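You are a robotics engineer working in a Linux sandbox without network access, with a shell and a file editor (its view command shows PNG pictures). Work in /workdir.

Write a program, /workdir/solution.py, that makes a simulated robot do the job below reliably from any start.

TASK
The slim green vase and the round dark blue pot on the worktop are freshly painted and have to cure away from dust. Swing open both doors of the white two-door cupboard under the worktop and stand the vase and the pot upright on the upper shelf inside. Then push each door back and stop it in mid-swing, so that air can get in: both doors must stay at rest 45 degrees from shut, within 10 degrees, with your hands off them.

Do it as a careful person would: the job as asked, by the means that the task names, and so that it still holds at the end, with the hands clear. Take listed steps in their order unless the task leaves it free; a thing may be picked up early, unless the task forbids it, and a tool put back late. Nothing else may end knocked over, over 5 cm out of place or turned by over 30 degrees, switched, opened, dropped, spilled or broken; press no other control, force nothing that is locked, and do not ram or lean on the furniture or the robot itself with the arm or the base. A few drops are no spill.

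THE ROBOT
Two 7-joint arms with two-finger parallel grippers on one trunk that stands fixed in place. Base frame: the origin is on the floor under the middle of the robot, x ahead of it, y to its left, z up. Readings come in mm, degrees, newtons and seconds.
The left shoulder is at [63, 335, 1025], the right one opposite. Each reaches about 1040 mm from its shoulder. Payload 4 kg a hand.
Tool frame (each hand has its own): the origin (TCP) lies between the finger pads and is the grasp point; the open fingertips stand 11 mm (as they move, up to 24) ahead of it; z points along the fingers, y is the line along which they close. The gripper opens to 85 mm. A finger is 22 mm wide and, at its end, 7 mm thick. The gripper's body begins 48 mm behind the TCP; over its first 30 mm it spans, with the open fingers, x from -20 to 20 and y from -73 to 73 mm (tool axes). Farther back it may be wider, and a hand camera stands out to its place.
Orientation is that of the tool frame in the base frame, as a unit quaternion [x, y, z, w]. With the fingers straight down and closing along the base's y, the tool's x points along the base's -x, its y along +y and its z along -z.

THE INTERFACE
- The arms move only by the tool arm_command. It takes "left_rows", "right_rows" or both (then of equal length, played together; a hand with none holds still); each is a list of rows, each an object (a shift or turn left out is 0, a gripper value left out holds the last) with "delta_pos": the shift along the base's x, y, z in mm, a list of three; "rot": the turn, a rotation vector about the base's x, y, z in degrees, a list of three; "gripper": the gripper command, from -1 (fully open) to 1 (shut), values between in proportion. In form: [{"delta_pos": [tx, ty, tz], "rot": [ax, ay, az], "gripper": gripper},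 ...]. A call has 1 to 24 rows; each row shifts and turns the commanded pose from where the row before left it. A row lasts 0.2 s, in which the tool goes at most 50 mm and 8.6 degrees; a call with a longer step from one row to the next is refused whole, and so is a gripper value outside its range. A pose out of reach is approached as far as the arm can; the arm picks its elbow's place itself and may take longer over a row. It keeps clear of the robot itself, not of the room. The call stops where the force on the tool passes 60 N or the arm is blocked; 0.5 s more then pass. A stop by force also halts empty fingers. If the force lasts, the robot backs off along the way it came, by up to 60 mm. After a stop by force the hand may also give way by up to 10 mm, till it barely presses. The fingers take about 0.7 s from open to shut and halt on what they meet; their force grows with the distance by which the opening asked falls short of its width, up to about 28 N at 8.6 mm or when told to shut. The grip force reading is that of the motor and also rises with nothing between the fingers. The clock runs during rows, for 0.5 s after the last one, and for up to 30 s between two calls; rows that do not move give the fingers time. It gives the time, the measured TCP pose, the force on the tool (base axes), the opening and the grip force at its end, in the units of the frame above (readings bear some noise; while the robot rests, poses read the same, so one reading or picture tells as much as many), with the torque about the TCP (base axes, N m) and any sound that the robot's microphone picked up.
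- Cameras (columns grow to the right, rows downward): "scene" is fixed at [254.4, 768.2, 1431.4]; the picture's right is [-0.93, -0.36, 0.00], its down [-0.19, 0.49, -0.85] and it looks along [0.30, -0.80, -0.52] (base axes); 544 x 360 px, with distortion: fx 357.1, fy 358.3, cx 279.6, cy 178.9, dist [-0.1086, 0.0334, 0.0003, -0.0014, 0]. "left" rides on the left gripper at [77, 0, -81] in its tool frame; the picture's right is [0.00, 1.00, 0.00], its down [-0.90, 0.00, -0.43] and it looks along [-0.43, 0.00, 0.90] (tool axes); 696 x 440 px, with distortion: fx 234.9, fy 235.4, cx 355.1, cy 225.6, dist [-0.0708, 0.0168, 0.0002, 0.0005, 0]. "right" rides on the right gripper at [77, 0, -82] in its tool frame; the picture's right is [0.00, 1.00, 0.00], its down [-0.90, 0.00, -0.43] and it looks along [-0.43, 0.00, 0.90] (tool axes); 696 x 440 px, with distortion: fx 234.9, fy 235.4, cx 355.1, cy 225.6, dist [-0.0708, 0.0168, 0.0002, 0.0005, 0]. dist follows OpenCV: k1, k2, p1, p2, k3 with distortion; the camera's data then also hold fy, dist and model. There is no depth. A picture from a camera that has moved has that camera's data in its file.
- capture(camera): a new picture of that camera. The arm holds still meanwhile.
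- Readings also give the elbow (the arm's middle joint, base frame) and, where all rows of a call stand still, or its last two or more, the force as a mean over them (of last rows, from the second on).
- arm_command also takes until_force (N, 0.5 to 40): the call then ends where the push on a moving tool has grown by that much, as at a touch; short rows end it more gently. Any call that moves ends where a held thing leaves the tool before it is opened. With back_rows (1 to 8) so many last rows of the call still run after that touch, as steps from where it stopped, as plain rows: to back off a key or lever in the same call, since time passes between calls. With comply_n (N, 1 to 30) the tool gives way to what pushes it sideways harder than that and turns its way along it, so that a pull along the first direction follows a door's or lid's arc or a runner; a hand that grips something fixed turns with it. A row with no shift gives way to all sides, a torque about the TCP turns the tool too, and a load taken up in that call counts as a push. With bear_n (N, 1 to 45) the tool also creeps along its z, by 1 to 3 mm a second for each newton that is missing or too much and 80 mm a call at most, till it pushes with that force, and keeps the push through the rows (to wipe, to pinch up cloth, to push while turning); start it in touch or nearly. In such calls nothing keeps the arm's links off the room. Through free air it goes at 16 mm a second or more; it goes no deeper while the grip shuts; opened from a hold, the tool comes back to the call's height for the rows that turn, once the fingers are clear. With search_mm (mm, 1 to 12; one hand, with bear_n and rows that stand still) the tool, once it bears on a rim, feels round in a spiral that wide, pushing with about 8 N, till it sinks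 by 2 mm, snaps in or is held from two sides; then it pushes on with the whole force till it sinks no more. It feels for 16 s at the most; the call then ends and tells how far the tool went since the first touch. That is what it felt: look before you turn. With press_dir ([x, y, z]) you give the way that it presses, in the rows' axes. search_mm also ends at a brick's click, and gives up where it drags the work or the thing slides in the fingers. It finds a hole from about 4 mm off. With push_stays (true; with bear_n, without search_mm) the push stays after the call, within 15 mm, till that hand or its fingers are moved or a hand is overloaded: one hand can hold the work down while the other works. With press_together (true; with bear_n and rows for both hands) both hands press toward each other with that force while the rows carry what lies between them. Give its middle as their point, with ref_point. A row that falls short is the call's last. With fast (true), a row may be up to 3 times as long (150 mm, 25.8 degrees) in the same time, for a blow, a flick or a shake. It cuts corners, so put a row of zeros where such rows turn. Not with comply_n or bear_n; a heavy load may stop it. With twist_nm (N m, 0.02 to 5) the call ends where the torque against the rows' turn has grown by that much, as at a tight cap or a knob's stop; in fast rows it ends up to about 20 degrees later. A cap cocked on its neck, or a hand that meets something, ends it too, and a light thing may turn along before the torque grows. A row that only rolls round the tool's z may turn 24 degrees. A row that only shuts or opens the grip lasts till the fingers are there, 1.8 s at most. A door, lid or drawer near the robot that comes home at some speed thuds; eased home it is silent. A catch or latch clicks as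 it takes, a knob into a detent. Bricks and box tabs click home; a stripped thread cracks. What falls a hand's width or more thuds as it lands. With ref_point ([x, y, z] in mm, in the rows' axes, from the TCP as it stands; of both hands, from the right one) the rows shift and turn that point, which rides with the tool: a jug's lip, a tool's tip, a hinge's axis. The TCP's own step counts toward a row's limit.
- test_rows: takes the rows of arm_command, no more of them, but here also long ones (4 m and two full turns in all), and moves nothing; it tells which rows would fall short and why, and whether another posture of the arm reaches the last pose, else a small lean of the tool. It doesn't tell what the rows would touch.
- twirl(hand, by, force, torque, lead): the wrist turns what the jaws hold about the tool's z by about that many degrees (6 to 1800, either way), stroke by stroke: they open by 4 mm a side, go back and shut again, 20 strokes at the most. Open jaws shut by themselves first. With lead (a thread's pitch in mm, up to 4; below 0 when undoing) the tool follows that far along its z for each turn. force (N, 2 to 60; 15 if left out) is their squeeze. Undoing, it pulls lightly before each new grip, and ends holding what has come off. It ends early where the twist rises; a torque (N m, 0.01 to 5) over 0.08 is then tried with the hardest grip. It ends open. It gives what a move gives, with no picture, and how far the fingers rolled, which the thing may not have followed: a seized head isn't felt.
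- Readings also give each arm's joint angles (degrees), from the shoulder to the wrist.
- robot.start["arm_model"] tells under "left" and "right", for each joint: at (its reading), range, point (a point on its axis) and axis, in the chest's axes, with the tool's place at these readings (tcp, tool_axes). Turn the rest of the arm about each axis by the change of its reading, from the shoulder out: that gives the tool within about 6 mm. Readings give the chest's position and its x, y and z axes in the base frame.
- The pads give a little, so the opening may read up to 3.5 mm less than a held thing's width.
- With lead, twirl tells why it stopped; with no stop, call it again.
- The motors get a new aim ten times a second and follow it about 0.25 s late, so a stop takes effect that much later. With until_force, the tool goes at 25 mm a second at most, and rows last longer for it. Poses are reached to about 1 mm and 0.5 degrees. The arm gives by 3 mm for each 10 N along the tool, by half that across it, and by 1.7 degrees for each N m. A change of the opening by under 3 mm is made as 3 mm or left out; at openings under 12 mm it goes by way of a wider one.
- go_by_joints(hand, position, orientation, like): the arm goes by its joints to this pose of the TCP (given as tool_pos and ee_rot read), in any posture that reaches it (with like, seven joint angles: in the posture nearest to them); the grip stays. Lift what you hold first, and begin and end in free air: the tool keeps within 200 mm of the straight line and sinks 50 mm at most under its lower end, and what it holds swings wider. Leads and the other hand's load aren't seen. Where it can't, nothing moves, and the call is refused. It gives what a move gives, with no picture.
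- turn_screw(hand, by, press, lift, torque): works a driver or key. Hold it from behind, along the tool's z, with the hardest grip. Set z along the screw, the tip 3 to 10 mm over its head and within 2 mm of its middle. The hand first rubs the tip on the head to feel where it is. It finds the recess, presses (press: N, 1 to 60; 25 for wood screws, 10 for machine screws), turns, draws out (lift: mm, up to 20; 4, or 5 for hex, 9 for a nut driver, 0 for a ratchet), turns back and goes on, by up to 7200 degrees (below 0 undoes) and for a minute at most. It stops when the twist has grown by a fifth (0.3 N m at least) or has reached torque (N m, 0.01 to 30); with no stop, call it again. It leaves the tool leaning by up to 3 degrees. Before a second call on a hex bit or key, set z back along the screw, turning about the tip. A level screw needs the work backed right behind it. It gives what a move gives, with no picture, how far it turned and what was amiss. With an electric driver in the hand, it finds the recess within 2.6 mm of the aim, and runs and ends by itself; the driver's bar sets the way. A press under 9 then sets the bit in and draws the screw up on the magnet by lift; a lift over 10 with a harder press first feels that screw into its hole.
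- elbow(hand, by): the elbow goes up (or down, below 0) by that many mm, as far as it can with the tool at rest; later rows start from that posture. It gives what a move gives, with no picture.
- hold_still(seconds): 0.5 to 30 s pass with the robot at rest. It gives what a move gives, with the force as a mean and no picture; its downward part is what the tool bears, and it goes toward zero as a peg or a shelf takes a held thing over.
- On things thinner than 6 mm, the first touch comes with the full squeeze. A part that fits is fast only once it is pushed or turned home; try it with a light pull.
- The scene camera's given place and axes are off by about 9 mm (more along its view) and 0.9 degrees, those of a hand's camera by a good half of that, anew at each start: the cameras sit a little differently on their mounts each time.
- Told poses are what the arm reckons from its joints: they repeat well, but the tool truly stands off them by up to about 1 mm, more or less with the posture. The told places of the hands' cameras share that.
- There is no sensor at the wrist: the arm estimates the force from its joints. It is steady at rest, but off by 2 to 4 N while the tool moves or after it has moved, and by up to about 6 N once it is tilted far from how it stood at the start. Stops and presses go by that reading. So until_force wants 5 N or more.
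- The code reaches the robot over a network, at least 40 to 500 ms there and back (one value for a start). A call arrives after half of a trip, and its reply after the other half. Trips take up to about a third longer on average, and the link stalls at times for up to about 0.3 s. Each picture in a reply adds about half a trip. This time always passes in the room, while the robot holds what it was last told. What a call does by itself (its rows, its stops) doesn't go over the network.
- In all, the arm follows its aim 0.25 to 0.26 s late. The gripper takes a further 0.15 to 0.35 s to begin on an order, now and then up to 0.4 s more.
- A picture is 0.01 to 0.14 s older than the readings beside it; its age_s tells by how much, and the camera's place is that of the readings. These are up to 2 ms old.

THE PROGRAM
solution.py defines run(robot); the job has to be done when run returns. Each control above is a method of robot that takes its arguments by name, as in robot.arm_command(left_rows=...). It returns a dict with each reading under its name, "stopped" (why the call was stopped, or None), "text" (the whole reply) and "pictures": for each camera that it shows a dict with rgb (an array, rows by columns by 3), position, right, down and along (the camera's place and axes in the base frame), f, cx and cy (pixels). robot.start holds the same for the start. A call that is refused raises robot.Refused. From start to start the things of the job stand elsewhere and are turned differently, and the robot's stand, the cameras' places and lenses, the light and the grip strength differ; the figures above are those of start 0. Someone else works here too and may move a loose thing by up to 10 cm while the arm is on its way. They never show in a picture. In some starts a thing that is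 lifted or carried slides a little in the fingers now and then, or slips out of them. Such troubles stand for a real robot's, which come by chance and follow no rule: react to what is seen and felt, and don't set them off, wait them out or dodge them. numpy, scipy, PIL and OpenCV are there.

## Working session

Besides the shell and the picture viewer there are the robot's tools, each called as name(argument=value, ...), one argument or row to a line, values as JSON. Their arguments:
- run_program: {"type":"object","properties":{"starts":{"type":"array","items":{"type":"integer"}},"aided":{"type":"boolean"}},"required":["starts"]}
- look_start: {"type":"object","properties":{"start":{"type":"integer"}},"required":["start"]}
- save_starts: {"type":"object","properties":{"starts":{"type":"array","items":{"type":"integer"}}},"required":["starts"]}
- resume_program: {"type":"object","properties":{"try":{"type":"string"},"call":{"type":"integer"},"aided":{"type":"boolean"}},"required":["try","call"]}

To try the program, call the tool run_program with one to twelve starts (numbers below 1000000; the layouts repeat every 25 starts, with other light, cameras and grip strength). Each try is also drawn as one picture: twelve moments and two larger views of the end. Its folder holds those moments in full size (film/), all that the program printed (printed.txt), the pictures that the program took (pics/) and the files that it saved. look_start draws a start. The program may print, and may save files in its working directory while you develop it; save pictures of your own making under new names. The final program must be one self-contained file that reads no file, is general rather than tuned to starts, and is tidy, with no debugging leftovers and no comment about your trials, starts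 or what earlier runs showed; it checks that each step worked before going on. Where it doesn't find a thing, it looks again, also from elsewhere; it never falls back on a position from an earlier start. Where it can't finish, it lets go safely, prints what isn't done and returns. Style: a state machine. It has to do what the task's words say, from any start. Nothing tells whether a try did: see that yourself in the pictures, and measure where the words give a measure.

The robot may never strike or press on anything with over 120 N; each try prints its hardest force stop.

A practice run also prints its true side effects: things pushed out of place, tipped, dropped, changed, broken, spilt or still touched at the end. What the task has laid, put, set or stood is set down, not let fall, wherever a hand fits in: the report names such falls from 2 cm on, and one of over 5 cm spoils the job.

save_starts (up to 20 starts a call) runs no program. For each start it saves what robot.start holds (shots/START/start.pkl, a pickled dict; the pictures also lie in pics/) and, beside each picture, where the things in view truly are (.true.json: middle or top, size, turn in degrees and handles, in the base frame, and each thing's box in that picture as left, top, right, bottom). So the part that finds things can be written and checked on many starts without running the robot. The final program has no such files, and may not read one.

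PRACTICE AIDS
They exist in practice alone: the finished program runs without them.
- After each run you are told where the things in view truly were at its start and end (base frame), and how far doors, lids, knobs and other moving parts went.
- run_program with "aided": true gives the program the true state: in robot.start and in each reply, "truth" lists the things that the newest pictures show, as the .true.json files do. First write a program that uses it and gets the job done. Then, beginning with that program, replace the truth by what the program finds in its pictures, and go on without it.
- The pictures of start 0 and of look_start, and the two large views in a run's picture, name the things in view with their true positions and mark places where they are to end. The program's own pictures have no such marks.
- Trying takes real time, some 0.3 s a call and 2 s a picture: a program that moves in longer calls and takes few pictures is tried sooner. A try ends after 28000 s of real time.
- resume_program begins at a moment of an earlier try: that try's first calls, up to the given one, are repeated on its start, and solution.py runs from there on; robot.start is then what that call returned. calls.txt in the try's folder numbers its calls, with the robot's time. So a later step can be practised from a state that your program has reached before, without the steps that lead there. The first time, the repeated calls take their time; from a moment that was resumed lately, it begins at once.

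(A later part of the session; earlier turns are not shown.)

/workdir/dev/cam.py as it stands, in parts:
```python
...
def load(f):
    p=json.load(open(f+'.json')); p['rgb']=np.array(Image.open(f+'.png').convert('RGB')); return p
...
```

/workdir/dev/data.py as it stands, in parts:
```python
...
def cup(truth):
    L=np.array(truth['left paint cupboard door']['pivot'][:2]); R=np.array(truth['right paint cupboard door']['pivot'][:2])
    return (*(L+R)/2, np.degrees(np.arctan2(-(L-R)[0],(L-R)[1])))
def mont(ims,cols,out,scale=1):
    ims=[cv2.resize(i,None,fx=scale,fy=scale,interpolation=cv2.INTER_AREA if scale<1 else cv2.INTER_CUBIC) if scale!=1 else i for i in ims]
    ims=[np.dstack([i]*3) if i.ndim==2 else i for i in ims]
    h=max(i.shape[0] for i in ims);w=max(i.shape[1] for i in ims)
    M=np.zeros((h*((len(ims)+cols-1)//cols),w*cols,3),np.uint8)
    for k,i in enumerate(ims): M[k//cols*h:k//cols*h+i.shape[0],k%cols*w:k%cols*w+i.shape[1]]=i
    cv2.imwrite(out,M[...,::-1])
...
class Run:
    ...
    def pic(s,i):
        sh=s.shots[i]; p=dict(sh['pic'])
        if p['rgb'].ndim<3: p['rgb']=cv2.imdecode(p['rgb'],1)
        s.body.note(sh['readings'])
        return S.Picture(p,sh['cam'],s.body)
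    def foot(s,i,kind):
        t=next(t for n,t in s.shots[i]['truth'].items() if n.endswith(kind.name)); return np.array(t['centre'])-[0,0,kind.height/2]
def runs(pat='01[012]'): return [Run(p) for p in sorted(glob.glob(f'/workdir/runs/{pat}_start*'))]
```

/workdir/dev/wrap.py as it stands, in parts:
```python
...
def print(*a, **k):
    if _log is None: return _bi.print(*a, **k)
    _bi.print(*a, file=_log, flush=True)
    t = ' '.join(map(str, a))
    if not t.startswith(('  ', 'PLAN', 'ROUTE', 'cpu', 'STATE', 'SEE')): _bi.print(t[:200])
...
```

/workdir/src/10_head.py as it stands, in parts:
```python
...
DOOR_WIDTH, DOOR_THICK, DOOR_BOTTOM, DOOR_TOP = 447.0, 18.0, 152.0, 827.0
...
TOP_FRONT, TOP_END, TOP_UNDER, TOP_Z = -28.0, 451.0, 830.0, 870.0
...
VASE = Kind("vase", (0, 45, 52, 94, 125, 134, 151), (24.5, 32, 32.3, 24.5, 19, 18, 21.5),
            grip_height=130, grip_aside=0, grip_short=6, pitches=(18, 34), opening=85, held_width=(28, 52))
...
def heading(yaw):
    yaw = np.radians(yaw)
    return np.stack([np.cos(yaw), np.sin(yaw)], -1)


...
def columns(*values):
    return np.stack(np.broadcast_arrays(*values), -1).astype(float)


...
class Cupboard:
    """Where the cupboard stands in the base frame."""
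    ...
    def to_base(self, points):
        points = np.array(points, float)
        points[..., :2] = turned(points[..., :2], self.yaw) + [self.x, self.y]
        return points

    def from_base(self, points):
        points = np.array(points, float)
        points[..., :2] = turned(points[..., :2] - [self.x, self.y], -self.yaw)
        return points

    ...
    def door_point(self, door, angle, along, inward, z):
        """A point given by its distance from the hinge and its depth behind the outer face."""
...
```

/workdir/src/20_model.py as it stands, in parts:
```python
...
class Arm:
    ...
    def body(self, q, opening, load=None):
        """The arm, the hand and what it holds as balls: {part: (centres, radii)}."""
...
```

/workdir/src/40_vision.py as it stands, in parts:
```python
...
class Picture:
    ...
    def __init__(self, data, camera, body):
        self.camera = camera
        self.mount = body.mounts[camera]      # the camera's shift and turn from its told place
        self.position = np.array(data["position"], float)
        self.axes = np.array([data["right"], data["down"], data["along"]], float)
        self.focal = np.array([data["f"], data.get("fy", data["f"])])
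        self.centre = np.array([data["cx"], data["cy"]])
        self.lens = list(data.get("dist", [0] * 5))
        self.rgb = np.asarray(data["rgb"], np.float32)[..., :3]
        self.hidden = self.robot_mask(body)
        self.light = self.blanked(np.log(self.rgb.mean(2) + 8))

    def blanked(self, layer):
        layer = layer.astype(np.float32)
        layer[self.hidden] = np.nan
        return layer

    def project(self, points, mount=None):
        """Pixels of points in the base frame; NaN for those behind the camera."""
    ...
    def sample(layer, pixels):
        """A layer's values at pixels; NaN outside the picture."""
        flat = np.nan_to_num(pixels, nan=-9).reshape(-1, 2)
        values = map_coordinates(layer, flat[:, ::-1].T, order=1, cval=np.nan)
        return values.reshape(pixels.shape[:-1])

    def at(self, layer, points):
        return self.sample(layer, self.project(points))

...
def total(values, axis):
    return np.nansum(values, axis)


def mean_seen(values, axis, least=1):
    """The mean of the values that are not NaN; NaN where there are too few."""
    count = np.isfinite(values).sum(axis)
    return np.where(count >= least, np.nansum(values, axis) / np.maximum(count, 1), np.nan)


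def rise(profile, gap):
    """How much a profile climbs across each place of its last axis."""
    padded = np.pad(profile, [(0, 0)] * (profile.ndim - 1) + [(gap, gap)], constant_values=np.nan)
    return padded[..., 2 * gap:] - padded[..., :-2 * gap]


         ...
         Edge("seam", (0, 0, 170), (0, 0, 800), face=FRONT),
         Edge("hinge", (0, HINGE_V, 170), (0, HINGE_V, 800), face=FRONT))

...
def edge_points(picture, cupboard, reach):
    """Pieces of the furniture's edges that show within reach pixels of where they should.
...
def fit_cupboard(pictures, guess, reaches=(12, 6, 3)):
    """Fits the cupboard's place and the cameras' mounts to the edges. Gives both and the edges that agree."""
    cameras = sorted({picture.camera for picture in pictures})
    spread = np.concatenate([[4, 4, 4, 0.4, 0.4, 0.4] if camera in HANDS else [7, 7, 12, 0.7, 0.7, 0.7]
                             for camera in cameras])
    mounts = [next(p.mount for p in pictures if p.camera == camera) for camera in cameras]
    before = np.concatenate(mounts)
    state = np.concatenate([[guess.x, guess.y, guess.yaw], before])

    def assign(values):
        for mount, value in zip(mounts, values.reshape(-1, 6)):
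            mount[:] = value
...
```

```bash
cd /workdir/dev && cat > t_geo.py <<'E'
import data,numpy as np,time,collections,sys
from scipy.optimize import least_squares
S=data.S
names=[e.name for e in S.EDGES]
H=np.zeros((15,15));g=np.zeros(15); import pickle; mounts={}
for r in data.runs():
    P=[r.pic(i) for i in range(8)]
    c,m,ag,nv=S.fit_cupboard(P[:7],r.cup)
    print(r.name,np.r_[r.cup.from_base([c.x,c.y,0])[:2],c.yaw-r.cup.yaw],len(ag),nv,m['left'],m['right'])
    for k in m: r.body.mounts[k][:]=m[k]
    marks=[(p,S.edge_points(p,c,4)[0]) for p in P[:7]]
    spread=np.r_[[4,4,4,.4,.4,.4]*2,7,7,12,.7,.7,.7]
    def res(x):
        for i,k in enumerate(('left','right','scene')): r.body.mounts[k][:]=x[15+6*i:21+6*i]
        out=[]
        for p,f in marks:
            if not f: continue
            pts=np.array([q[1]+x[3*names.index(q[0]):][:3] for q in f])
            out.append(((p.project(r.cup.to_base(pts))-np.array([q[2] for q in f]))*np.array([q[3] for q in f])).sum(1)/.5)
        return np.concatenate(out+[x[15:]/spread,x[:15]/30])
    s=least_squares(res,np.r_[np.zeros(15),m['left'],m['right'],m['scene']],loss='soft_l1')
    A=s.jac.T@s.jac; C=np.linalg.inv(np.linalg.inv(A)[:15,:15]); H+=C; g+=C@s.x[:15]
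x=np.linalg.solve(H,g); sd=np.sqrt(np.diag(np.linalg.inv(H)))
for i,n in enumerate(names): print(n,x[3*i:3*i+3],sd[3*i:3*i+3])
E
python3 t_geo.py
```

```text
010_start0 [-1.9 -1.8  0.1] 148 176 [ 5.9  0.3 -9.   0.4  0.1 -1. ] [-5.   2.8  1.7 -0.3 -0.1 -0.5]
010_start23 [-0.6  1.1  0. ] 162 182 [ 3.4 -0.6 -3.1 -0.5  0.2  0.1] [ 1.9  2.5 -5.8  0.2  0.3 -0.4]
010_start8 [-3.8  1.6 -0. ] 157 174 [-4.5 -6.1 -1.2 -0.6 -0.2 -0.3] [2.5 1.5 1.2 0.3 0.2 0.4]
011_start1 [-2.2 -0.6 -0.1] 144 178 [ 7.1  3.3 -5.8 -0.3 -0.8  0.4] [ 3.2  1.9 10.6 -0.4 -0.2  0.3]
011_start10 [-4.   0.7  0.2] 153 175 [  3.8  -3.1 -10.4   0.1   0.1  -0.5] [-3.4  6.5 -0.9 -0.   0.4 -0.6]
011_start11 [-3.8  0.8  0.1] 153 181 [-0.6 -2.6 -0.8  0.1 -0.6 -0.8] [-4.5  1.4 -4.3 -0.4  0.1 -0.1]
011_start12 [-2.2 -1.  -0.1] 144 164 [-1.1  0.4 -2.5 -0.1  0.1 -0.5] [-0.5 -3.   4.4  0.1 -0.2  0.4]
011_start13 [-1.5  0.5 -0.2] 157 203 [-3.2  0.5 -1.2 -0.4 -0.4  0.8] [ 1.7  2.2  7.1  0.1 -0.1  0.3]
011_start14 [-2.6 -0.5  0.1] 147 189 [ 2.2  0.6 -7.5 -0.3 -0.2 -0.4] [ 2.9  8.3  0.5  0.4  0.3 -0. ]
011_start2 [-2.8  1.2  0.1] 128 176 [-2.8 -1.7  3.9 -0.   0.5 -0.1] [ 6.6  2.4 -7.5 -0.2  0.4  0.3]
011_start3 [-1.4 -0.1 -0. ] 157 191 [-1.7  1.1 14.2 -0.1 -0.  -0.6] [ 2.5  3.2  0.7  0.3 -0.3  0. ]
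011_start5 [-3.1  0.4  0. ] 153 169 [-2.1  2.  -9.7  0.2  0.3  0.2] [ 2.4 -0.  -5.4  0.2  0.3 -0.2]
011_start6 [-1.5 -0.3 -0.2] 149 177 [ 3.3 -6.2  0.8  0.3  0.4  0.5] [ 2.7 -2.  -4.3 -0.2 -0.1  0.3]
011_start7 [-3.3  0.5  0.1] 131 163 [-1.4 -0.2  2.6 -0.1 -1.  -0. ] [ 0.7 -1.3  1.8 -0.2 -0.2  0.5]
011_start9 [-1.6 -1.5 -0.1] 148 176 [ 9.2 -1.2 -3.2 -0.3  0.2  0.2] [0.8 0.9 2.9 0.2 0.  0.2]
012_start29 [-3.4  1.3  0. ] 155 175 [ 0.8 -0.3 -8.9  0.4  0.  -0.2] [ 1.6  4.3  3.6  0.2 -0.  -0.4]
012_start37 [-1.1 -1.7 -0.2] 144 161 [ 6.6 -0.8 -4.3 -0.2  0.4  0. ] [ 2.9 -0.6 -8.2 -0.   0.4  0.1]
012_start38 [-2.8  2.9 -0.1] 145 185 [-1.5 -2.4 -7.1 -0.1  0.4 -0.6] [ 2.9 -4.2 -6.1 -0.2  0.3  0.7]
012_start40 [-3.6  1.8  0. ] 150 177 [ 2.9 -0.  -8.3  0.1  0.1 -0.4] [ 1.   1.  -6.7  0.8  0.6 -0.2]
012_start41 [-4.1  0.4  0. ] 152 180 [ 3.9  0.9 -0.3  0.5 -0.3 -0.4] [-2.5  0.6  1.9  0.1  0.2 -0.5]
012_start42 [-1.8  0.6  0.1] 139 175 [ 5.1  2.9  0.4 -0.1  0.1 -0.2] [ 0.6 -0.3  3.6  0.2  0.2 -0.4]
012_start43 [-3.6  0.8  0.1] 155 175 [ 2.6 -1.7  0.1 -0.2 -0.3 -0.2] [-0.5  3.  -3.5  0.4  0.2 -0.4]
012_start44 [-1.5 -0.8  0.1] 148 173 [ 0.3 -2.2  0.5 -0.  -0.1 -0.2] [ 1.3 -0.4 -2.8 -0.3  0.   0.4]
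012_start45 [-2.5 -1.8 -0.1] 132 181 [ 4.  -3.8  9.9  0.2 -0.5  0.3] [ 0.4  1.6  7.5 -0.4  0.4  0.8]
012_start46 [-4.1 -2.7  0.1] 162 189 [ 2.8 -0.4  7.   0.3 -0.2 -0.4] [ 1.3 -0.6 -1.5  0.3  0.4 -0.3]
012_start47 [-2.   1.1 -0.3] 152 187 [ 1.4  1.5 -7.9  0.1  0.2 -0.3] [ 3.6  5.4 -2.8 -0.   0.   0.2]
012_start49 [-1.   0.3 -0.1] 156 175 [ 2.  -5.6  4.5  0.1  0.1  0.3] [ 5.1  2.4 -0.4 -0.1  0.3  0.4]
front [-1.8 -2.6 -1.5] [0.2 5.8 0.5]
end [-0.1  0.7 -0.4] [5.8 0.3 0.5]
joint [-2.2 -1.2  0.5] [5.8 0.3 0.5]
seam [0.1 0.1 2.7] [0.2 0.1 6. ]
hinge [-0.1  1.1  3.3] [0.3 0.3 5.7]
```

```bash
cd /workdir && sed -i 's/^TOP_FRONT, TOP_END, TOP_UNDER, TOP_Z = .*/TOP_FRONT, TOP_END, TOP_UNDER, TOP_Z = -30.0, 450.0, 830.0, 870.0/' src/10_head.py && sed -i 's/Edge("hinge", (0, HINGE_V, 170), (0, HINGE_V, 800)/Edge("hinge", (0, TOP_END, 170), (0, TOP_END, 800)/; s/\[4, 4, 4, 0.4, 0.4, 0.4\] if camera/[3.5, 3.5, 6, 0.4, 0.4, 0.4] if camera/' src/40_vision.py && cd dev && cat > t_fit.py <<'E'
import data,numpy as np,pickle,sys,os
S=data.S; F=pickle.load(open('fits.pkl','rb')) if os.path.exists('fits.pkl') else {}
for r in data.runs(sys.argv[1]):
    P=[r.pic(i) for i in range(7)]
    c,m,ag,nv=S.fit_cupboard(P,r.cup); F[r.name]=((c.x,c.y,c.yaw),m)
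    print(r.name,np.r_[r.cup.from_base([c.x,c.y,0])[:2],c.yaw-r.cup.yaw],end='; ')
pickle.dump(F,open('fits.pkl','wb'))
E
python3 t_fit.py '01[012]'; cat >> data.py <<'E'
def fitted(pat='01[012]'):
    F=pickle.load(open('/workdir/dev/fits.pkl','rb')); out=[]
    for p in sorted(glob.glob(f'/workdir/runs/{pat}_start*')):
        if p.split('/')[-1] not in F: continue
        r=Run(p); c,m=F[r.name]; r.est=S.Cupboard(*c)
        for k in m: r.body.mounts[k][:]=m[k]
        yield r
E
python3 - <<'E'
import data,numpy as np,cv2
S=data.S
ims=[];print()
for r in data.fitted():
    row=[]
    for i in (3,4,5):
        p=r.pic(i); out=[]
        g=np.stack(np.meshgrid(np.arange(0,500,10),np.arange(-430,430,10),[870]),-1).reshape(-1,3)
        px=p.project(r.cup.to_base(g)); col=np.stack([p.sample(p.rgb[...,c],px) for c in range(3)],-1); w=np.nanmedian(col,0)
        for k in (S.VASE,S.POT):
            f=r.foot(5,k); pts=f+S.columns(0,0,np.linspace(15,k.height-10,30))[:,None]+np.random.default_rng(0).uniform(-1,1,(1,20,3))*[k.radius*.4,k.radius*.4,0]
            px=p.project(pts.reshape(-1,3)); col=np.stack([p.sample(p.rgb[...,c],px) for c in range(3)],-1); out.append(np.nanmedian(col,0))
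        px=p.project(r.cup.to_base(np.array([[260,300,888.],[280,320,888]]))); sc=np.nanmedian(np.stack([p.sample(p.rgb[...,c],px) for c in range(3)],-1),0)
        row.append(f'w{w.astype(int)} v{out[0].astype(int)} p{out[1].astype(int)} s{sc.astype(int)}')
    print(r.name[4:],row[0],'|',row[2])
E
```

```text
010_start0 [-0.1 -1.3  0. ]; 010_start23 [ 1.1  1.5 -0.1]; 010_start8 [-2.2  1.1 -0. ]; 011_start1 [-0.4 -0.3 -0.2]; 011_start10 [-2.3  0.6  0.2]; 011_start11 [-2.1  0.5  0.1]; 011_start12 [-0.6 -1.2 -0.1]; 011_start13 [ 0.2  0.4 -0.2]; 011_start14 [-0.6 -0.1  0. ]; 011_start2 [-1.4  0.9 -0. ]; 011_start3 [-0.1 -0.2 -0.1]; 011_start5 [-1.4  0.3 -0. ]; 011_start6 [ 0.3 -0.1 -0.2]; 011_start7 [-1.7  0.4  0.1]; 011_start9 [ 0.2 -1.3 -0.1]; 012_start29 [-1.5  1.5 -0.1]; 012_start37 [ 0.6 -1.7 -0.3]; 012_start38 [-1.1  2.7 -0.2]; 012_start40 [-1.9  1.6 -0. ]; 012_start41 [-2.3  0.7 -0.1]; 012_start42 [-0.2  0.9  0.1]; 012_start43 [-1.9  1.   0. ]; 012_start44 [ 0.2 -0.8  0. ]; 012_start45 [-0.8 -1.7 -0.1]; 012_start46 [-2.4 -2.8  0.1]; 012_start47 [-0.3  1.1 -0.3]; 012_start49 [ 0.4  0.3 -0.2]; 
start0 w[184 164 150] v[43 57 38] p[43 42 45] s[61 48 44] | w[192 161 140] v[38 50 30] p[30 28 30] s[70 53 45]
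start23 w[170 167 160] v[36 56 40] p[33 36 42] s[180 176 169] | w[176 168 160] v[34 52 36] p[36 36 41] s[180 171 163]
start8 w[166 154 140] v[33 45 30] p[27 29 33] s[168 155 142] | w[179 163 152] v[36 53 35] p[32 38 36] s[183 165 155]
start1 w[202 197 184] v[37 57 39] p[45 48 53] s[219 214 200] | w[173 165 160] v[34 49 35] p[26 27 33] s[178 169 164]
start10 w[253 228 204] v[55 64 44] p[70 64 68] s[89 72 64] | w[167 154 140] v[28 43 26] p[27 28 30] s[52 43 39]
start11 w[192 187 187] v[38 53 42] p[42 44 52] s[195 190 190] | w[167 158 153] v[30 46 32] p[30 31 37] s[171 162 157]
start12 w[203 189 169] v[40 57 37] p[37 37 39] s[205 191 171] | w[169 157 140] v[33 47 29] p[26 26 29] s[170 158 141]
start13 w[182 163 147] v[39 56 36] p[44 43 47] s[57 46 41] | w[188 176 163] v[40 59 39] p[23 24 31] s[70 58 52]
start14 w[249 222 197] v[53 76 47] p[59 54 53] s[250 226 203] | w[211 188 165] v[41 58 36] p[40 38 39] s[219 196 173]
start2 w[159 150 144] v[36 54 38] p[31 32 39] s[52 45 43] | w[159 130 113] v[31 40 23] p[25 21 23] s[53 38 32]
start3 w[199 190 183] v[38 65 44] p[39 43 56] s[139 131 125] | w[192 177 163] v[37 57 37] p[28 29 33] s[134 122 112]
start5 w[232 215 192] v[51 60 42] p[60 59 63] s[81 68 60] | w[211 194 171] v[38 55 34] p[27 28 30] s[77 64 55]
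start6 w[192 172 154] v[30 45 27] p[38 36 38] s[63 52 45] | w[158 145 133] v[27 41 25] p[34 33 35] s[48 40 36]
start7 w[174 157 142] v[33 42 29] p[38 37 39] s[182 165 149] | w[163 144 129] v[29 40 24] p[29 27 29] s[170 151 136]
start9 w[196 175 158] v[35 47 30] p[44 41 46] s[135 119 107] | w[170 156 143] v[28 44 27] p[31 30 33] s[64 55 48]
start29 w[164 150 137] v[23 34 21] p[36 35 41] s[52 44 40] | w[168 151 135] v[27 41 25] p[29 27 29] s[54 45 40]
start37 w[201 178 159] v[41 53 35] p[46 43 43] s[214 192 172] | w[188 161 136] v[29 45 24] p[27 25 26] s[199 171 145]
start38 w[216 198 179] v[49 70 47] p[53 53 58] s[72 62 57] | w[251 234 211] v[55 79 51] p[36 35 42] s[109  87  74]
start40 w[197 189 177] v[38 52 37] p[45 45 48] s[201 193 180] | w[166 158 148] v[26 42 27] p[28 30 34] s[174 168 157]
start41 w[195 190 184] v[33 51 36] p[45 47 57] s[125 120 117] | w[166 158 150] v[27 42 28] p[33 33 36] s[83 75 71]
start42 w[188 167 151] v[38 57 35] p[28 27 31] s[196 175 157] | w[163 154 144] v[29 48 31] p[28 29 32] s[174 164 153]
start43 w[245 224 203] v[53 67 46] p[59 57 58] s[161 144 129] | w[173 161 146] v[33 49 31] p[31 31 33] s[104  95  85]
start44 w[190 177 172] v[43 63 45] p[42 43 54] s[61 54 52] | w[180 169 162] v[37 55 38] p[28 29 36] s[60 53 51]
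start45 w[163 160 156] v[28 47 32] p[35 37 45] s[51 46 45] | w[163 155 152] v[31 48 34] p[24 26 33] s[52 46 45]
start46 w[163 147 134] v[30 49 31] p[29 30 37] s[53 43 37] | w[162 152 138] v[31 46 30] p[24 24 27] s[60 49 43]
start47 w[191 180 166] v[41 61 41] p[44 45 48] s[195 184 170] | w[171 152 140] v[30 44 27] p[30 29 31] s[173 154 142]
start49 w[192 172 160] v[33 45 31] p[43 41 45] s[205 185 171] | w[161 151 143] v[25 41 27] p[25 25 30] s[169 159 150]
```

```bash
cd /workdir && cat > src/42_things.py <<'E'


# ---------------------------------------------------------------- finding the vase and the pot

@dataclass
class Sighting:
    foot: np.ndarray
    lean: np.ndarray      # its turn from upright about the base's x and y
    support: float        # the share of its outline in view that shows as an edge


def grid(us, vs, z):
    return columns(us[:, None], vs, z).reshape(-1, 3)


def balanced(picture, ground):
    """The picture's log colours, relative to those of a grey or white surface with the given points."""
    colours = np.log(cv2.GaussianBlur(picture.rgb, (0, 0), 1.2) + 5)
    pixels = picture.project(ground)
    values = np.array([picture.sample(picture.blanked(colours[..., c]), pixels) for c in range(3)])
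    values = values[:, np.isfinite(values[0])]
    if values.shape[1] < 20:
        values = colours[~picture.hidden].T
    return colours - np.median(values[:, values.sum(0) >= np.median(values.sum(0))], axis=1)


def paint(picture, kind, ground):
    """How much each pixel looks like the thing's paint, from 0 to 1."""
    red, green, blue = np.moveaxis(balanced(picture, ground), -1, 0)
    dark = ((-red - 0.5) / 0.4).clip(0, 1)
    greenish = ((green - (red + blue) / 2 - 0.06) / 0.1).clip(0, 1)
    bluish = ((blue - red - 0.02) / 0.1).clip(0, 1)
    return picture.blanked(dark * (greenish if kind is VASE else bluish * (1 - greenish)))


def match(picture, layer, kind, feet):
    """How well the paint fills the thing's outline, and ends at it, at each place; NaN where out of view."""
    sight = feet - picture.position
    ahead = sight * [1, 1, 0] / np.linalg.norm(sight[:, :2], axis=1, keepdims=True)
    aside, up = np.cross(ahead, [0, 0, 1]), np.array([0, 0, 1.0])
    heights = kind.height * np.linspace(0.12, 0.92, 5)
    radii = np.interp(heights, kind.levels, kind.radii)
    inner = [z * up + share * r * aside for z, r in zip(heights, radii) for share in (-0.65, 0, 0.65)]
    inner += [kind.height * up + 0.6 * kind.radii[-1] * ahead, 8 * up - 0.7 * kind.radii[0] * ahead]
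    outer = [z * up + side * (kind.radius + 14) * aside for z in heights[::2] for side in (-1, 1)]
    outer += [(kind.height + 12) * up + (kind.radii[-1] + 12) * ahead, -(kind.radius + 25) * ahead] * 2
    inside, outside = (picture.at(layer, feet + np.array(points)) for points in (inner, outer))
    return mean_seen(inside, 0, least=8) - np.nan_to_num(mean_seen(outside, 0))


def surface(kind):
    """Points on a thing's surface, from its foot."""
    heights = np.union1d(kind.levels, np.linspace(0, kind.height, 13))
    rings = np.interp(heights, kind.levels, kind.radii)[:, None, None] * heading(np.arange(0, 360, 5))
    return columns(rings[..., 0], rings[..., 1], heights[:, None]).reshape(-1, 3)


def posed(points, state):
    """A thing's points where its foot is at state[:3] and it leans by state[3:]."""
    return Rotation.from_rotvec([*state[3:], 0], degrees=True).apply(points) + state[:3]


def outline_points(picture, kind, state, reach):
    """Where a thing's outline meets a brighter background within reach pixels of where it should.

    Gives its points, their pixels and normals, and the number of points that were in view."""
    points = surface(kind)
    pixels = picture.project(posed(points, state))
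    ahead = np.isfinite(pixels[:, 0])
    points, pixels = points[ahead], pixels[ahead]
    if len(points) < 3:
        return points[:0], pixels[:0], pixels[:0], 0
    hull = cv2.convexHull(pixels.astype(np.float32), returnPoints=False)[:, 0]
    points, pixels = points[hull], pixels[hull]
    steps = np.roll(pixels, -1, 0) - pixels
    steps /= np.linalg.norm(steps, axis=1, keepdims=True) + 1e-9
    runs = steps + np.roll(steps, 1, 0)
    runs /= np.linalg.norm(runs, axis=1, keepdims=True) + 1e-9
    normals = runs[:, ::-1] * [1, -1]
    normals *= np.sign(((pixels - pixels.mean(0)) * normals).sum(1))[:, None]
    across = np.arange(-reach - 2, reach + 2.1, 0.5)
    strips = (pixels[:, None, None] + np.array([-1.5, 0, 1.5])[:, None, None] * runs[:, None, None]
              + across[:, None] * normals[:, None, None])
    profiles = picture.sample(picture.red, strips).mean(1)
    in_view = np.isfinite(profiles[:, len(across) // 2 - 4:len(across) // 2 + 5]).all(1)
    response = gaussian_filter1d(np.nan_to_num(rise(profiles, 4)), 1)[:, 4:-4]
    peaks = (response * (1 - 0.4 * (across[4:-4] / reach) ** 2)).argmax(1)
    good = in_view & (response[np.arange(len(peaks)), peaks] > 0.16)
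    found = pixels + across[4 + peaks, None] * normals
    return points[good], found[good], normals[good], in_view.sum()


def fit_thing(pictures, kind, foot, freedom=(25, 25, 0, 0, 0)):
    """Fits a thing's outline to the pictures; freedom says how far its foot and lean may stray."""
    first, freedom = np.array([*foot, 0, 0], float), np.array(freedom, float)
    state = first.copy()
    middle = np.array(foot) + [0, 0, kind.height / 2]
    scales = [picture.focal[0] / np.linalg.norm(middle - picture.position) for picture in pictures]

    def misses(state):
        return np.concatenate([((picture.project(posed(points, state)) - pixels) * normals).sum(1) / max(scale, 0.8)
                               for picture, scale, (points, pixels, normals, _) in zip(pictures, scales, marks)])

    for reach in (16, 10, 6, 4):
        marks = [outline_points(picture, kind, state, max(3, round(reach * scale)))
                 for picture, scale in zip(pictures, scales)]

        def residuals(change):
            off = np.nan_to_num(misses(first + change * freedom), nan=99) / (reach / 4)
            return np.concatenate([np.sign(off) * np.sqrt(np.log1p(off ** 2)), change])

        state = first + freedom * least_squares(residuals, (state - first) / np.maximum(freedom, 1e-9), max_nfev=20).x
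    in_view = sum(count for *_, count in marks)
    return Sighting(state[:3], state[3:], (np.abs(misses(state)) < 2.5).sum() / max(in_view, 20))


def find_thing(pictures, kind, places, ground):
    """The sighting of a thing that stands upright at one of the places, or None."""
    scores = np.array([match(picture, paint(picture, kind, ground), kind, places) for picture in pictures])
    votes = total(scores - 0.15, 0)
    best = votes.argmax()
    showing = [picture for picture, score in zip(pictures, scores[:, best]) if score > 0.3]
    if not showing:
        return None
    sighting = fit_thing(showing, kind, places[best])
    sighting.scores = scores[:, best]; sighting.coarse = places[best]
    return sighting
E
python3 - <<'E'
p='/workdir/src/40_vision.py'; s=open(p).read()
s=s.replace("        self.light = self.blanked(np.log(self.rgb.mean(2) + 8))\n","        self.light = self.blanked(np.log(self.rgb.mean(2) + 8))\n        self.red = self.blanked(np.log(self.rgb[..., 0] + 8))\n")
open(p,'w').write(s)
E
cd dev && cat > t_thing.py <<'E'
import data,numpy as np,time,sys
S=data.S
def show(s,f): return 'NONE' if s is None else f"{(s.foot-f)[:2]} s{s.support:.2f} m{np.nanmax(s.scores):.2f}"
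for r in data.fitted():
    W=r.est.to_base(S.grid(np.arange(-10,540,8.),np.arange(-440,900,8.),870)); G=W[::7]
    P=[r.pic(i) for i in (3,4,5)]; t=time.time()
    out=[show(S.find_thing(P,k,W,G),r.foot(5,k)) for k in (S.VASE,S.POT)]
    t=time.time()-t
    if len(r.shots)>30:
        for k,ii in ((S.VASE,(17,18,19)),(S.POT,(27,28,29))):
            out+=[show(S.find_thing([r.pic(i)],k,W,G),r.foot(i,k)) for i in ii]
    print(r.name[9:],f'{t:.1f}',*out,sep='|')
E
python3 t_thing.py | sed 's/\[ */[/g; s/  */ /g'
```

```text
0|0.8|[-0.3 -1.8] s0.91 m0.99|[1.1 -4.1] s0.88 m0.98|[-1.6 0. ] s0.99 m0.97|[-2.1 -0.2] s0.91 m0.85|[62.2 -21.9] s0.51 m0.70|[-3.7 -2.6] s1.00 m0.94|[-4. -2.3] s0.93 m1.00|[-5.3 -0.3] s0.75 m1.00
23|0.8|[0.7 1.3] s0.91 m0.97|[0.2 1.5] s0.91 m1.00|[-0.5 0.6] s1.00 m0.93|[-0.8 0.1] s0.94 m0.80|[45.6 -0.9] s0.31 m0.76|[0.6 3.1] s1.00 m1.00|[0.5 3.3] s0.88 m1.00|[3.6 3.4] s0.61 m0.98
8|0.7|[-2.6 -1. ] s0.90 m0.98|[-2.8 -1.2] s0.92 m0.97|[-3.8 -2. ] s0.90 m0.95|[-2.8 -1.3] s0.62 m0.78|[42. 18.7] s0.55 m0.81|[-3.8 -3.8] s0.79 m1.00|[-3.8 -3.8] s0.78 m0.86|[9.2 9.8] s0.29 m0.88
1|0.6|[-0.5 -0.6] s1.00 m0.94|[-1.8 -0.8] s0.99 m1.00|[-2. -1.3] s1.00 m0.91|[-1.4 -1.6] s0.90 m0.83|[-2. -1.] s0.85 m0.88|[-3.5 0.6] s0.96 m1.00|[-4.3 1.6] s0.79 m1.00|[15.8 -13.1] s0.23 m1.00
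10|0.7|[-1.3 1.3] s1.00 m0.96|[-2.1 0.1] s0.97 m1.00|[-1.8 0.1] s1.00 m0.93|[-1.4 0.3] s0.91 m0.88|[48.9 8.5] s0.21 m0.88|[-3.8 1.5] s0.97 m0.92|[-3.7 1.5] s0.97 m0.85|[-3.1 0. ] s0.89 m0.93
11|0.7|[-2.1 0.5] s0.89 m0.99|[-2.7 1. ] s0.95 m1.00|[-2.4 1.4] s0.72 m0.89|[-2.7 0.6] s0.72 m0.83|[56.8 3. ] s0.43 m0.78|[-4.5 2.2] s0.96 m1.00|[-3.4 2.4] s1.00 m1.00|[-4.7 5.3] s0.63 m0.99
12|0.7|[-1.1 -0.3] s1.00 m0.95|[-1.6 -2.4] s0.97 m1.00
13|0.7|[0.4 0.3] s1.00 m1.00|[0.9 2.7] s0.96 m1.00|[-1.8 2.2] s1.00 m0.97|[-1.9 2.3] s0.98 m0.92|[23.3 -6.7] s0.15 m0.72|[-1.2 -1.3] s0.95 m0.95|[-1.5 -1.2] s0.85 m0.78|[-0.6 0.6] s0.91 m1.00
14|0.7|[-1.8 1.7] s0.76 m1.00|[-0.6 -1.5] s0.97 m0.98|[-1.1 0.1] s1.00 m1.00|[-1.5 -0.1] s0.97 m1.00|[72.8 29.1] s0.33 m0.72|[-1.1 -0.7] s0.91 m1.00|[-2.8 -2.1] s0.90 m0.88|[0.8 -0.3] s0.54 m0.93
2|0.8|[-2.5 1.2] s1.00 m0.99|[-0. 1.8] s0.97 m0.98|[-1.9 -0.8] s1.00 m0.96|[-1.4 -0.4] s0.88 m0.84|[64.2 26.1] s0.41 m0.75|[-1.9 0.9] s1.00 m1.00|[-1.4 0.7] s0.90 m1.00|[8. 3.5] s0.34 m1.00
3|0.7|[-0.7 -1.8] s1.00 m0.99|[1.9 -2.4] s0.93 m0.98|[0.1 -2.8] s0.93 m0.95|[0.2 -2.5] s0.79 m0.84|[40.6 12.1] s0.37 m0.85|[-1.7 0. ] s1.00 m0.93|[-1.4 -0.3] s0.85 m1.00|[14. -7.] s0.19 m1.00
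5|0.7|[-1.5 -1.6] s1.00 m0.92|[-0. -1.9] s0.98 m0.96|[-5. -2.6] s1.00 m0.93|[-5.9 -3. ] s0.92 m0.78|[53.9 2.5] s0.36 m0.81|[-0.6 -1.1] s0.96 m1.00|[-0.8 -0.7] s0.94 m0.85|[14.1 -3.7] s0.35 m1.00
6|0.6|[0.1 -0.5] s1.00 m0.97|[1.6 -2.1] s0.97 m1.00|[0.7 -0.5] s1.00 m0.94|[0.6 -0.8] s0.88 m0.85|[0.3 -0.5] s1.00 m0.83|[0.1 -1.7] s0.93 m0.89|[-0.5 -1.2] s0.89 m0.90|[-1.2 -0.2] s0.77 m1.00
7|0.6|[-1.4 1.3] s0.99 m0.93|[-2.2 -0.1] s0.99 m0.98|[-1.9 2.2] s1.00 m0.93|[-1.9 1.6] s0.93 m0.92|[8.6 -0.3] s0.10 m0.79|[-3. -0.8] s0.99 m0.90|[-3.9 -0.7] s0.90 m1.00|[-1.1 1.5] s0.55 m0.88
9|0.6|[-0.3 -1.4] s1.00 m0.96|[0.7 -2.8] s1.00 m1.00|[-3. -0.9] s1.00 m0.94|[-3.3 -1. ] s0.92 m0.90|[2.7 -10.6] s0.25 m0.81|[-1.2 0.1] s0.95 m1.00|[-0.6 -0.8] s0.86 m0.98|[0. -1.1] s0.88 m1.00
29|0.6|[-2.4 1.1] s1.00 m0.97|[0.4 -0.2] s0.95 m0.99|[-1.7 1. ] s0.94 m0.94|[-2.7 0.6] s0.90 m0.93|[38. 33.] s0.45 m0.88|[-3. -0.1] s0.97 m1.00|[-2.7 0.3] s0.97 m1.00|[-5.5 0.9] s0.69 m1.00
37|0.6|[-1.3 -2.3] s0.99 m1.00|[1. -2.2] s0.99 m1.00|[-3.2 -3.3] s1.00 m0.90|[-2.8 -4. ] s0.95 m0.84|[55.6 6.3] s0.44 m0.88|[0.6 -2.6] s0.92 m1.00|[0.5 -3. ] s0.89 m1.00|[-0.7 -4.5] s0.65 m0.89
38|0.7|[-2. 1.4] s1.00 m0.98|[-1.9 3.7] s0.99 m1.00|[-3.8 2.9] s1.00 m0.93|[-3.9 3. ] s1.00 m0.96|[49.3 3.2] s0.31 m0.72|[-4.6 -0.3] s0.99 m0.94|[-4.4 0.1] s0.92 m1.00|[-3.2 0.9] s0.85 m1.00
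40|0.6|[-2.3 1. ] s0.97 m1.00|[-1.5 0.3] s1.00 m1.00|[-2.8 0.9] s1.00 m0.93|[-3.1 0.6] s0.95 m0.91|[29.3 7.6] s0.24 m0.81|[-3.8 1.1] s0.96 m1.00|[-3.6 0.2] s0.94 m0.94|[-2. -0.7] s0.62 m0.99
41|0.7|[-2.6 0.2] s0.99 m0.97|[-2.7 -0.4] s0.95 m0.97|[-1.7 -0. ] s0.99 m1.00|[-1.6 -0.3] s0.88 m0.91|[-0.2 4.6] s0.38 m0.75|[-2.2 -1.2] s0.90 m1.00|[-2.6 -1. ] s0.85 m0.88|[2.1 2.7] s0.76 m0.99
42|0.7|[-0.7 1.7] s0.95 m0.98|[0.9 0. ] s0.99 m1.00|[-0.3 1.7] s1.00 m0.93|[-0.5 1.3] s0.87 m0.90|[52.2 -20.8] s0.33 m0.86|[-4.2 0.8] s0.88 m1.00|[-2.8 0.9] s0.76 m1.00|[14.2 -7.4] s0.27 m0.96
43|0.7|[-1.3 1.3] s0.98 m0.95|[-1.1 0.1] s0.97 m0.96|[-2. 1.6] s1.00 m0.89|[-1.8 1.8] s0.93 m0.85|[68. 7.2] s0.36 m0.74|[-1.8 -0.2] s0.99 m1.00|[-1.9 -0. ] s0.94 m0.94|[-0.6 0.4] s0.65 m0.79
44|0.6|[-0.3 0.5] s1.00 m1.00|[0.2 -0.3] s0.98 m1.00|[0.5 0.4] s1.00 m0.99|[0.9 1.1] s0.86 m0.97|[0.1 1.1] s0.99 m0.75|[-1.7 -2. ] s0.91 m0.99|[-1.7 -2. ] s0.88 m0.90|[-0.1 -1.7] s0.81 m1.00
45|0.7|[-0.7 -2.5] s0.95 m0.98|[1.4 -2.8] s0.93 m1.00|[-1.4 -0.7] s1.00 m0.97|[-1.6 -1.1] s0.97 m0.81|[45. -17.7] s0.47 m0.89|[-2.6 -5.5] s0.96 m0.98|[-2.5 -5.4] s0.95 m1.00|[-1.1 -2.2] s0.69 m0.93
46|0.7|[-4.9 -1.6] s0.91 m0.99|[-0.6 -2.3] s0.97 m0.99|[-3.9 -2.1] s1.00 m0.94|[-4. -1.5] s0.97 m0.95|[39.1 -28. ] s0.30 m0.77|[-5.3 -3. ] s0.89 m1.00|[-3.9 -2.8] s0.84 m1.00|[-0.7 12.5] s0.20 m1.00
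47|0.7|[-2.4 -0.4] s1.00 m0.95|[-1.1 -1.5] s0.98 m1.00|[-3. 0.3] s1.00 m0.95|[-3.5 0. ] s0.94 m0.98|[35. 22.9] s0.21 m0.76|[-3.1 -2.3] s0.84 m0.99|[-4.2 -3.7] s0.85 m1.00|[8.8 20.6] s0.30 m0.89
49|0.7|[-0.4 -2.6] s0.98 m0.98|[0.6 -2.5] s0.95 m1.00|[-4.2 -5. ] s1.00 m0.96|[-3.8 -5.8] s0.97 m0.95|[62.3 10.1] s0.51 m0.74|[-1.7 -6.3] s0.95 m0.99|[-1.7 -7.3] s0.90 m1.00|[-2.1 -7.2] s0.73 m0.86
```

```bash
cd /workdir && cat > src/41_doors.py <<'E'


def door_angle(picture, cupboard, door):
    """A door's angle by its top edge, which shows as a bright stripe from above; None if it does not show."""
    angles = np.arange(8, 112, 0.25)[:, None]
    along = np.linspace(120, DOOR_WIDTH - 10, 24)
    outer, near, far, inner = (picture.at(picture.light, cupboard.door_point(door, angles, along, inward, DOOR_TOP))
                               for inward in (-8, 5, DOOR_THICK - 5, DOOR_THICK + 8))
    contrast = np.minimum(near - outer, far - inner).clip(-0.3, 0.3) / 0.3
    contrast[cupboard.from_base(cupboard.door_point(door, angles, along, DOOR_THICK, 0))[..., 0] > TOP_FRONT - 15] = np.nan
    score = gaussian_filter1d(np.nan_to_num(mean_seen(contrast, 1, least=7)), 1.5)
    door_angle.score = score
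    return angles[score.argmax(), 0] if score.max() > 0.55 else None
E
cd dev && cat > t_door.py <<'E'
import data,numpy as np,time,sys
S=data.S
for r in data.fitted():
    if len(r.shots)<30: continue
    out=[]
    for i,d in ((9,'left'),(10,'left'),(14,'right'),(15,'right'),(36,'left'),(37,'left'),(38,'right'),(39,'right'),(16,'left'),(16,'right'),(42,'left'),(42,'right')):
        a=S.door_angle(r.pic(i),r.est,d); sc=S.door_angle.score; t=r.shots[i]['truth'][d+' paint cupboard door']['now']
        an=np.arange(8,112,.25); other=sc[np.abs(an-t)>4].max()
        out.append(f"{'--' if a is None else round(a-t,1)} {sc.max()*10:.0f}/{other*10:.0f}")
    print(r.name[9:],*out,sep='|')
E
python3 t_door.py
```

```text
0|-0.1 9/0|-0.0 10/0|-0.6 10/0|-0.6 9/0|-0.0 10/0|0.1 10/0|-0.6 8/0|-0.5 10/0|-0.3 10/0|0.4 10/0|-0.4 10/0|0.3 10/1
23|-0.1 10/0|-0.3 10/0|0.4 9/0|0.5 7/1|-0.3 10/0|-0.1 10/0|0.5 7/1|0.4 9/0|-0.1 10/0|0.2 10/0|-0.1 10/0|-0.1 10/2
8|-0.0 10/2|-0.1 10/0|-0.4 10/0|0.2 9/0|-0.1 10/0|-0.0 10/0|-0.0 9/0|-0.4 10/0|-0.1 10/0|0.2 10/0|-0.0 10/0|0.1 10/0
1|-0.5 10/0|-0.4 10/0|-0.4 10/0|-0.1 8/0|-0.4 10/0|-0.3 10/0|-0.1 6/0|-0.4 10/0|0.1 10/0|-0.3 10/0|-0.0 10/0|-0.6 10/0
10|0.0 10/0|0.2 10/0|-0.2 10/0|-0.3 9/1|0.2 10/0|0.0 10/0|-0.1 8/1|-0.4 9/0|0.0 10/0|0.4 10/1|-0.2 10/0|0.1 10/1
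11|-0.4 10/0|-0.0 10/1|-0.1 10/0|0.0 7/0|-0.0 10/0|-0.3 10/0|0.0 8/0|-0.0 10/0|-0.0 10/0|0.0 10/1|-0.3 10/0|-0.3 10/0
13|0.0 10/3|-0.2 10/0|1.0 10/0|0.8 9/0|-0.2 9/0|-0.0 10/0|0.8 9/0|0.6 10/0|0.5 10/0|0.3 10/0|0.5 10/0|0.1 10/0
14|-0.5 9/0|-0.4 10/0|0.0 10/0|0.1 6/0|-0.4 10/0|-0.5 10/0|0.3 7/0|-0.1 9/0|-0.2 10/0|0.1 10/1|-0.3 10/0|0.1 10/1
2|-0.2 9/0|-0.2 9/0|-0.1 8/0|0.2 8/1|-0.2 10/0|-0.0 10/0|0.2 8/1|0.0 9/0|-0.4 10/0|0.2 10/0|-0.0 10/0|0.0 10/0
3|-0.5 10/0|-0.5 10/1|-0.1 10/0|0.0 8/1|-0.5 10/0|-0.6 10/0|0.0 7/0|-0.2 9/0|-0.2 10/0|0.5 10/1|-0.4 10/0|0.2 10/1
5|-0.5 9/0|-0.3 10/0|-0.6 10/0|-0.3 8/0|-0.3 10/0|-0.5 10/0|-0.3 8/0|-0.3 10/0|-0.3 10/0|-- 0/0|-0.5 10/0|-- 0/0
6|-0.3 10/0|-0.5 10/0|-0.1 10/0|0.1 7/0|-0.5 10/0|-0.2 10/0|0.1 8/0|-0.1 10/0|-0.0 10/0|0.1 10/1|-0.2 10/1|-0.1 10/0
7|-0.1 10/0|-0.0 10/0|0.1 10/0|0.3 9/0|-0.0 10/0|0.0 10/0|0.0 9/0|-0.0 10/0|-0.3 10/0|0.5 10/0|-0.2 10/0|0.2 10/0
9|-0.4 10/0|-0.2 10/0|-0.2 9/0|-0.1 7/0|-0.2 10/0|-0.4 10/0|-0.1 9/0|-0.4 10/0|-0.2 10/0|0.2 10/0|-0.1 10/0|-0.1 10/1
29|0.0 10/0|-0.2 10/0|0.1 9/0|0.5 8/0|-0.2 10/0|-0.3 10/0|0.5 8/0|0.1 10/0|-0.2 10/0|0.5 10/0|-0.0 10/0|0.1 10/1
37|-0.2 10/0|-0.2 10/0|-0.2 10/0|-0.2 9/1|-0.2 10/0|-0.1 10/0|-0.2 7/1|-0.5 10/0|0.3 10/0|-0.2 10/0|0.1 10/0|-0.2 10/0
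38|0.0 10/3|-0.1 10/0|-0.1 10/0|0.5 9/0|-0.1 10/0|-0.1 10/0|0.5 9/0|0.0 10/0|0.7 9/0|0.0 9/0|0.1 10/0|-0.2 10/0
40|-0.3 10/0|-0.3 10/0|0.0 10/0|0.5 8/0|-0.3 10/0|-0.4 10/0|0.2 6/0|0.0 10/0|-0.0 10/0|0.2 10/1|-0.1 10/0|0.0 10/1
41|-0.2 10/0|-0.3 10/0|-0.1 10/0|0.2 8/0|-0.3 10/0|-0.2 10/0|0.2 7/0|-0.1 10/0|-0.0 10/2|-0.1 10/5|0.0 10/2|-0.1 10/1
42|0.2 10/0|0.2 10/1|0.1 10/0|0.0 8/0|0.2 10/0|0.2 10/0|0.0 7/0|0.1 10/0|-0.0 10/3|0.0 10/3|-0.0 10/3|0.1 10/2
43|-0.1 10/0|-0.2 10/0|0.0 10/0|0.2 7/1|-0.2 10/0|-0.3 10/0|0.2 8/0|0.0 10/0|-0.2 10/0|0.5 10/0|-0.3 10/0|0.2 10/0
44|-0.4 10/0|-0.0 9/0|-0.1 9/0|-0.2 9/1|-0.3 10/0|-0.2 10/0|0.0 8/0|-0.0 9/0|-0.0 10/0|-0.2 10/0|0.0 10/0|-0.3 10/0
45|-0.4 10/0|-0.3 10/0|-0.6 10/0|-0.8 8/0|-0.0 10/0|-0.4 9/0|-0.5 9/1|-0.7 10/0|-0.0 10/1|0.0 10/0|-0.1 10/1|0.0 10/0
46|-0.4 9/0|-0.2 10/1|-0.2 9/0|-0.2 7/0|-0.2 10/0|-0.3 10/0|-0.2 8/0|-0.3 10/0|-0.2 10/0|0.3 10/2|-0.3 10/0|-0.0 10/3
47|-0.6 10/0|-0.8 10/0|0.0 10/1|0.5 7/0|-0.8 10/0|-0.7 10/0|0.2 7/0|0.2 10/0|-0.1 10/0|0.2 10/2|-0.2 10/0|0.2 10/0
49|-0.2 10/0|-0.5 10/0|-1.0 10/0|-0.8 8/0|-0.3 10/0|-0.4 10/0|-0.5 6/0|-0.7 10/0|-0.3 10/0|0.5 10/3|-0.6 10/0|0.3 10/2
```

```bash
cd /workdir && sed -i 's/if score.max() > 0.55 else None/if score.max() > 0.45 else None/' src/41_doors.py && cd dev && cat > t_tex.py <<'E'
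import data,numpy as np,cv2,itertools
from scipy.ndimage import median_filter
S=data.S; ims=[]
for r in data.fitted():
    if r.name[9:] not in ('7','10','43','2','38','45'): continue
    for i in (3,4):
        p=r.pic(i); L=np.log(p.rgb.mean(2)+8)
        hp=np.abs(cv2.GaussianBlur(L,(0,0),0.7)-cv2.GaussianBlur(L,(0,0),1.6))
        e=median_filter(hp,9)
        W=r.est.to_base(S.grid(np.arange(0,500,10.),np.arange(-440,440,10.),870)); ref=np.nanmedian(p.at(e,W))
        ims+= [p.rgb.astype(np.uint8)[:330],np.clip(e/ref*160,0,255).astype(np.uint8)[:330]]
data.mont(ims,4,'/tmp/m.png',0.66)
E
python3 t_tex.py
```

```text
(no output)
```

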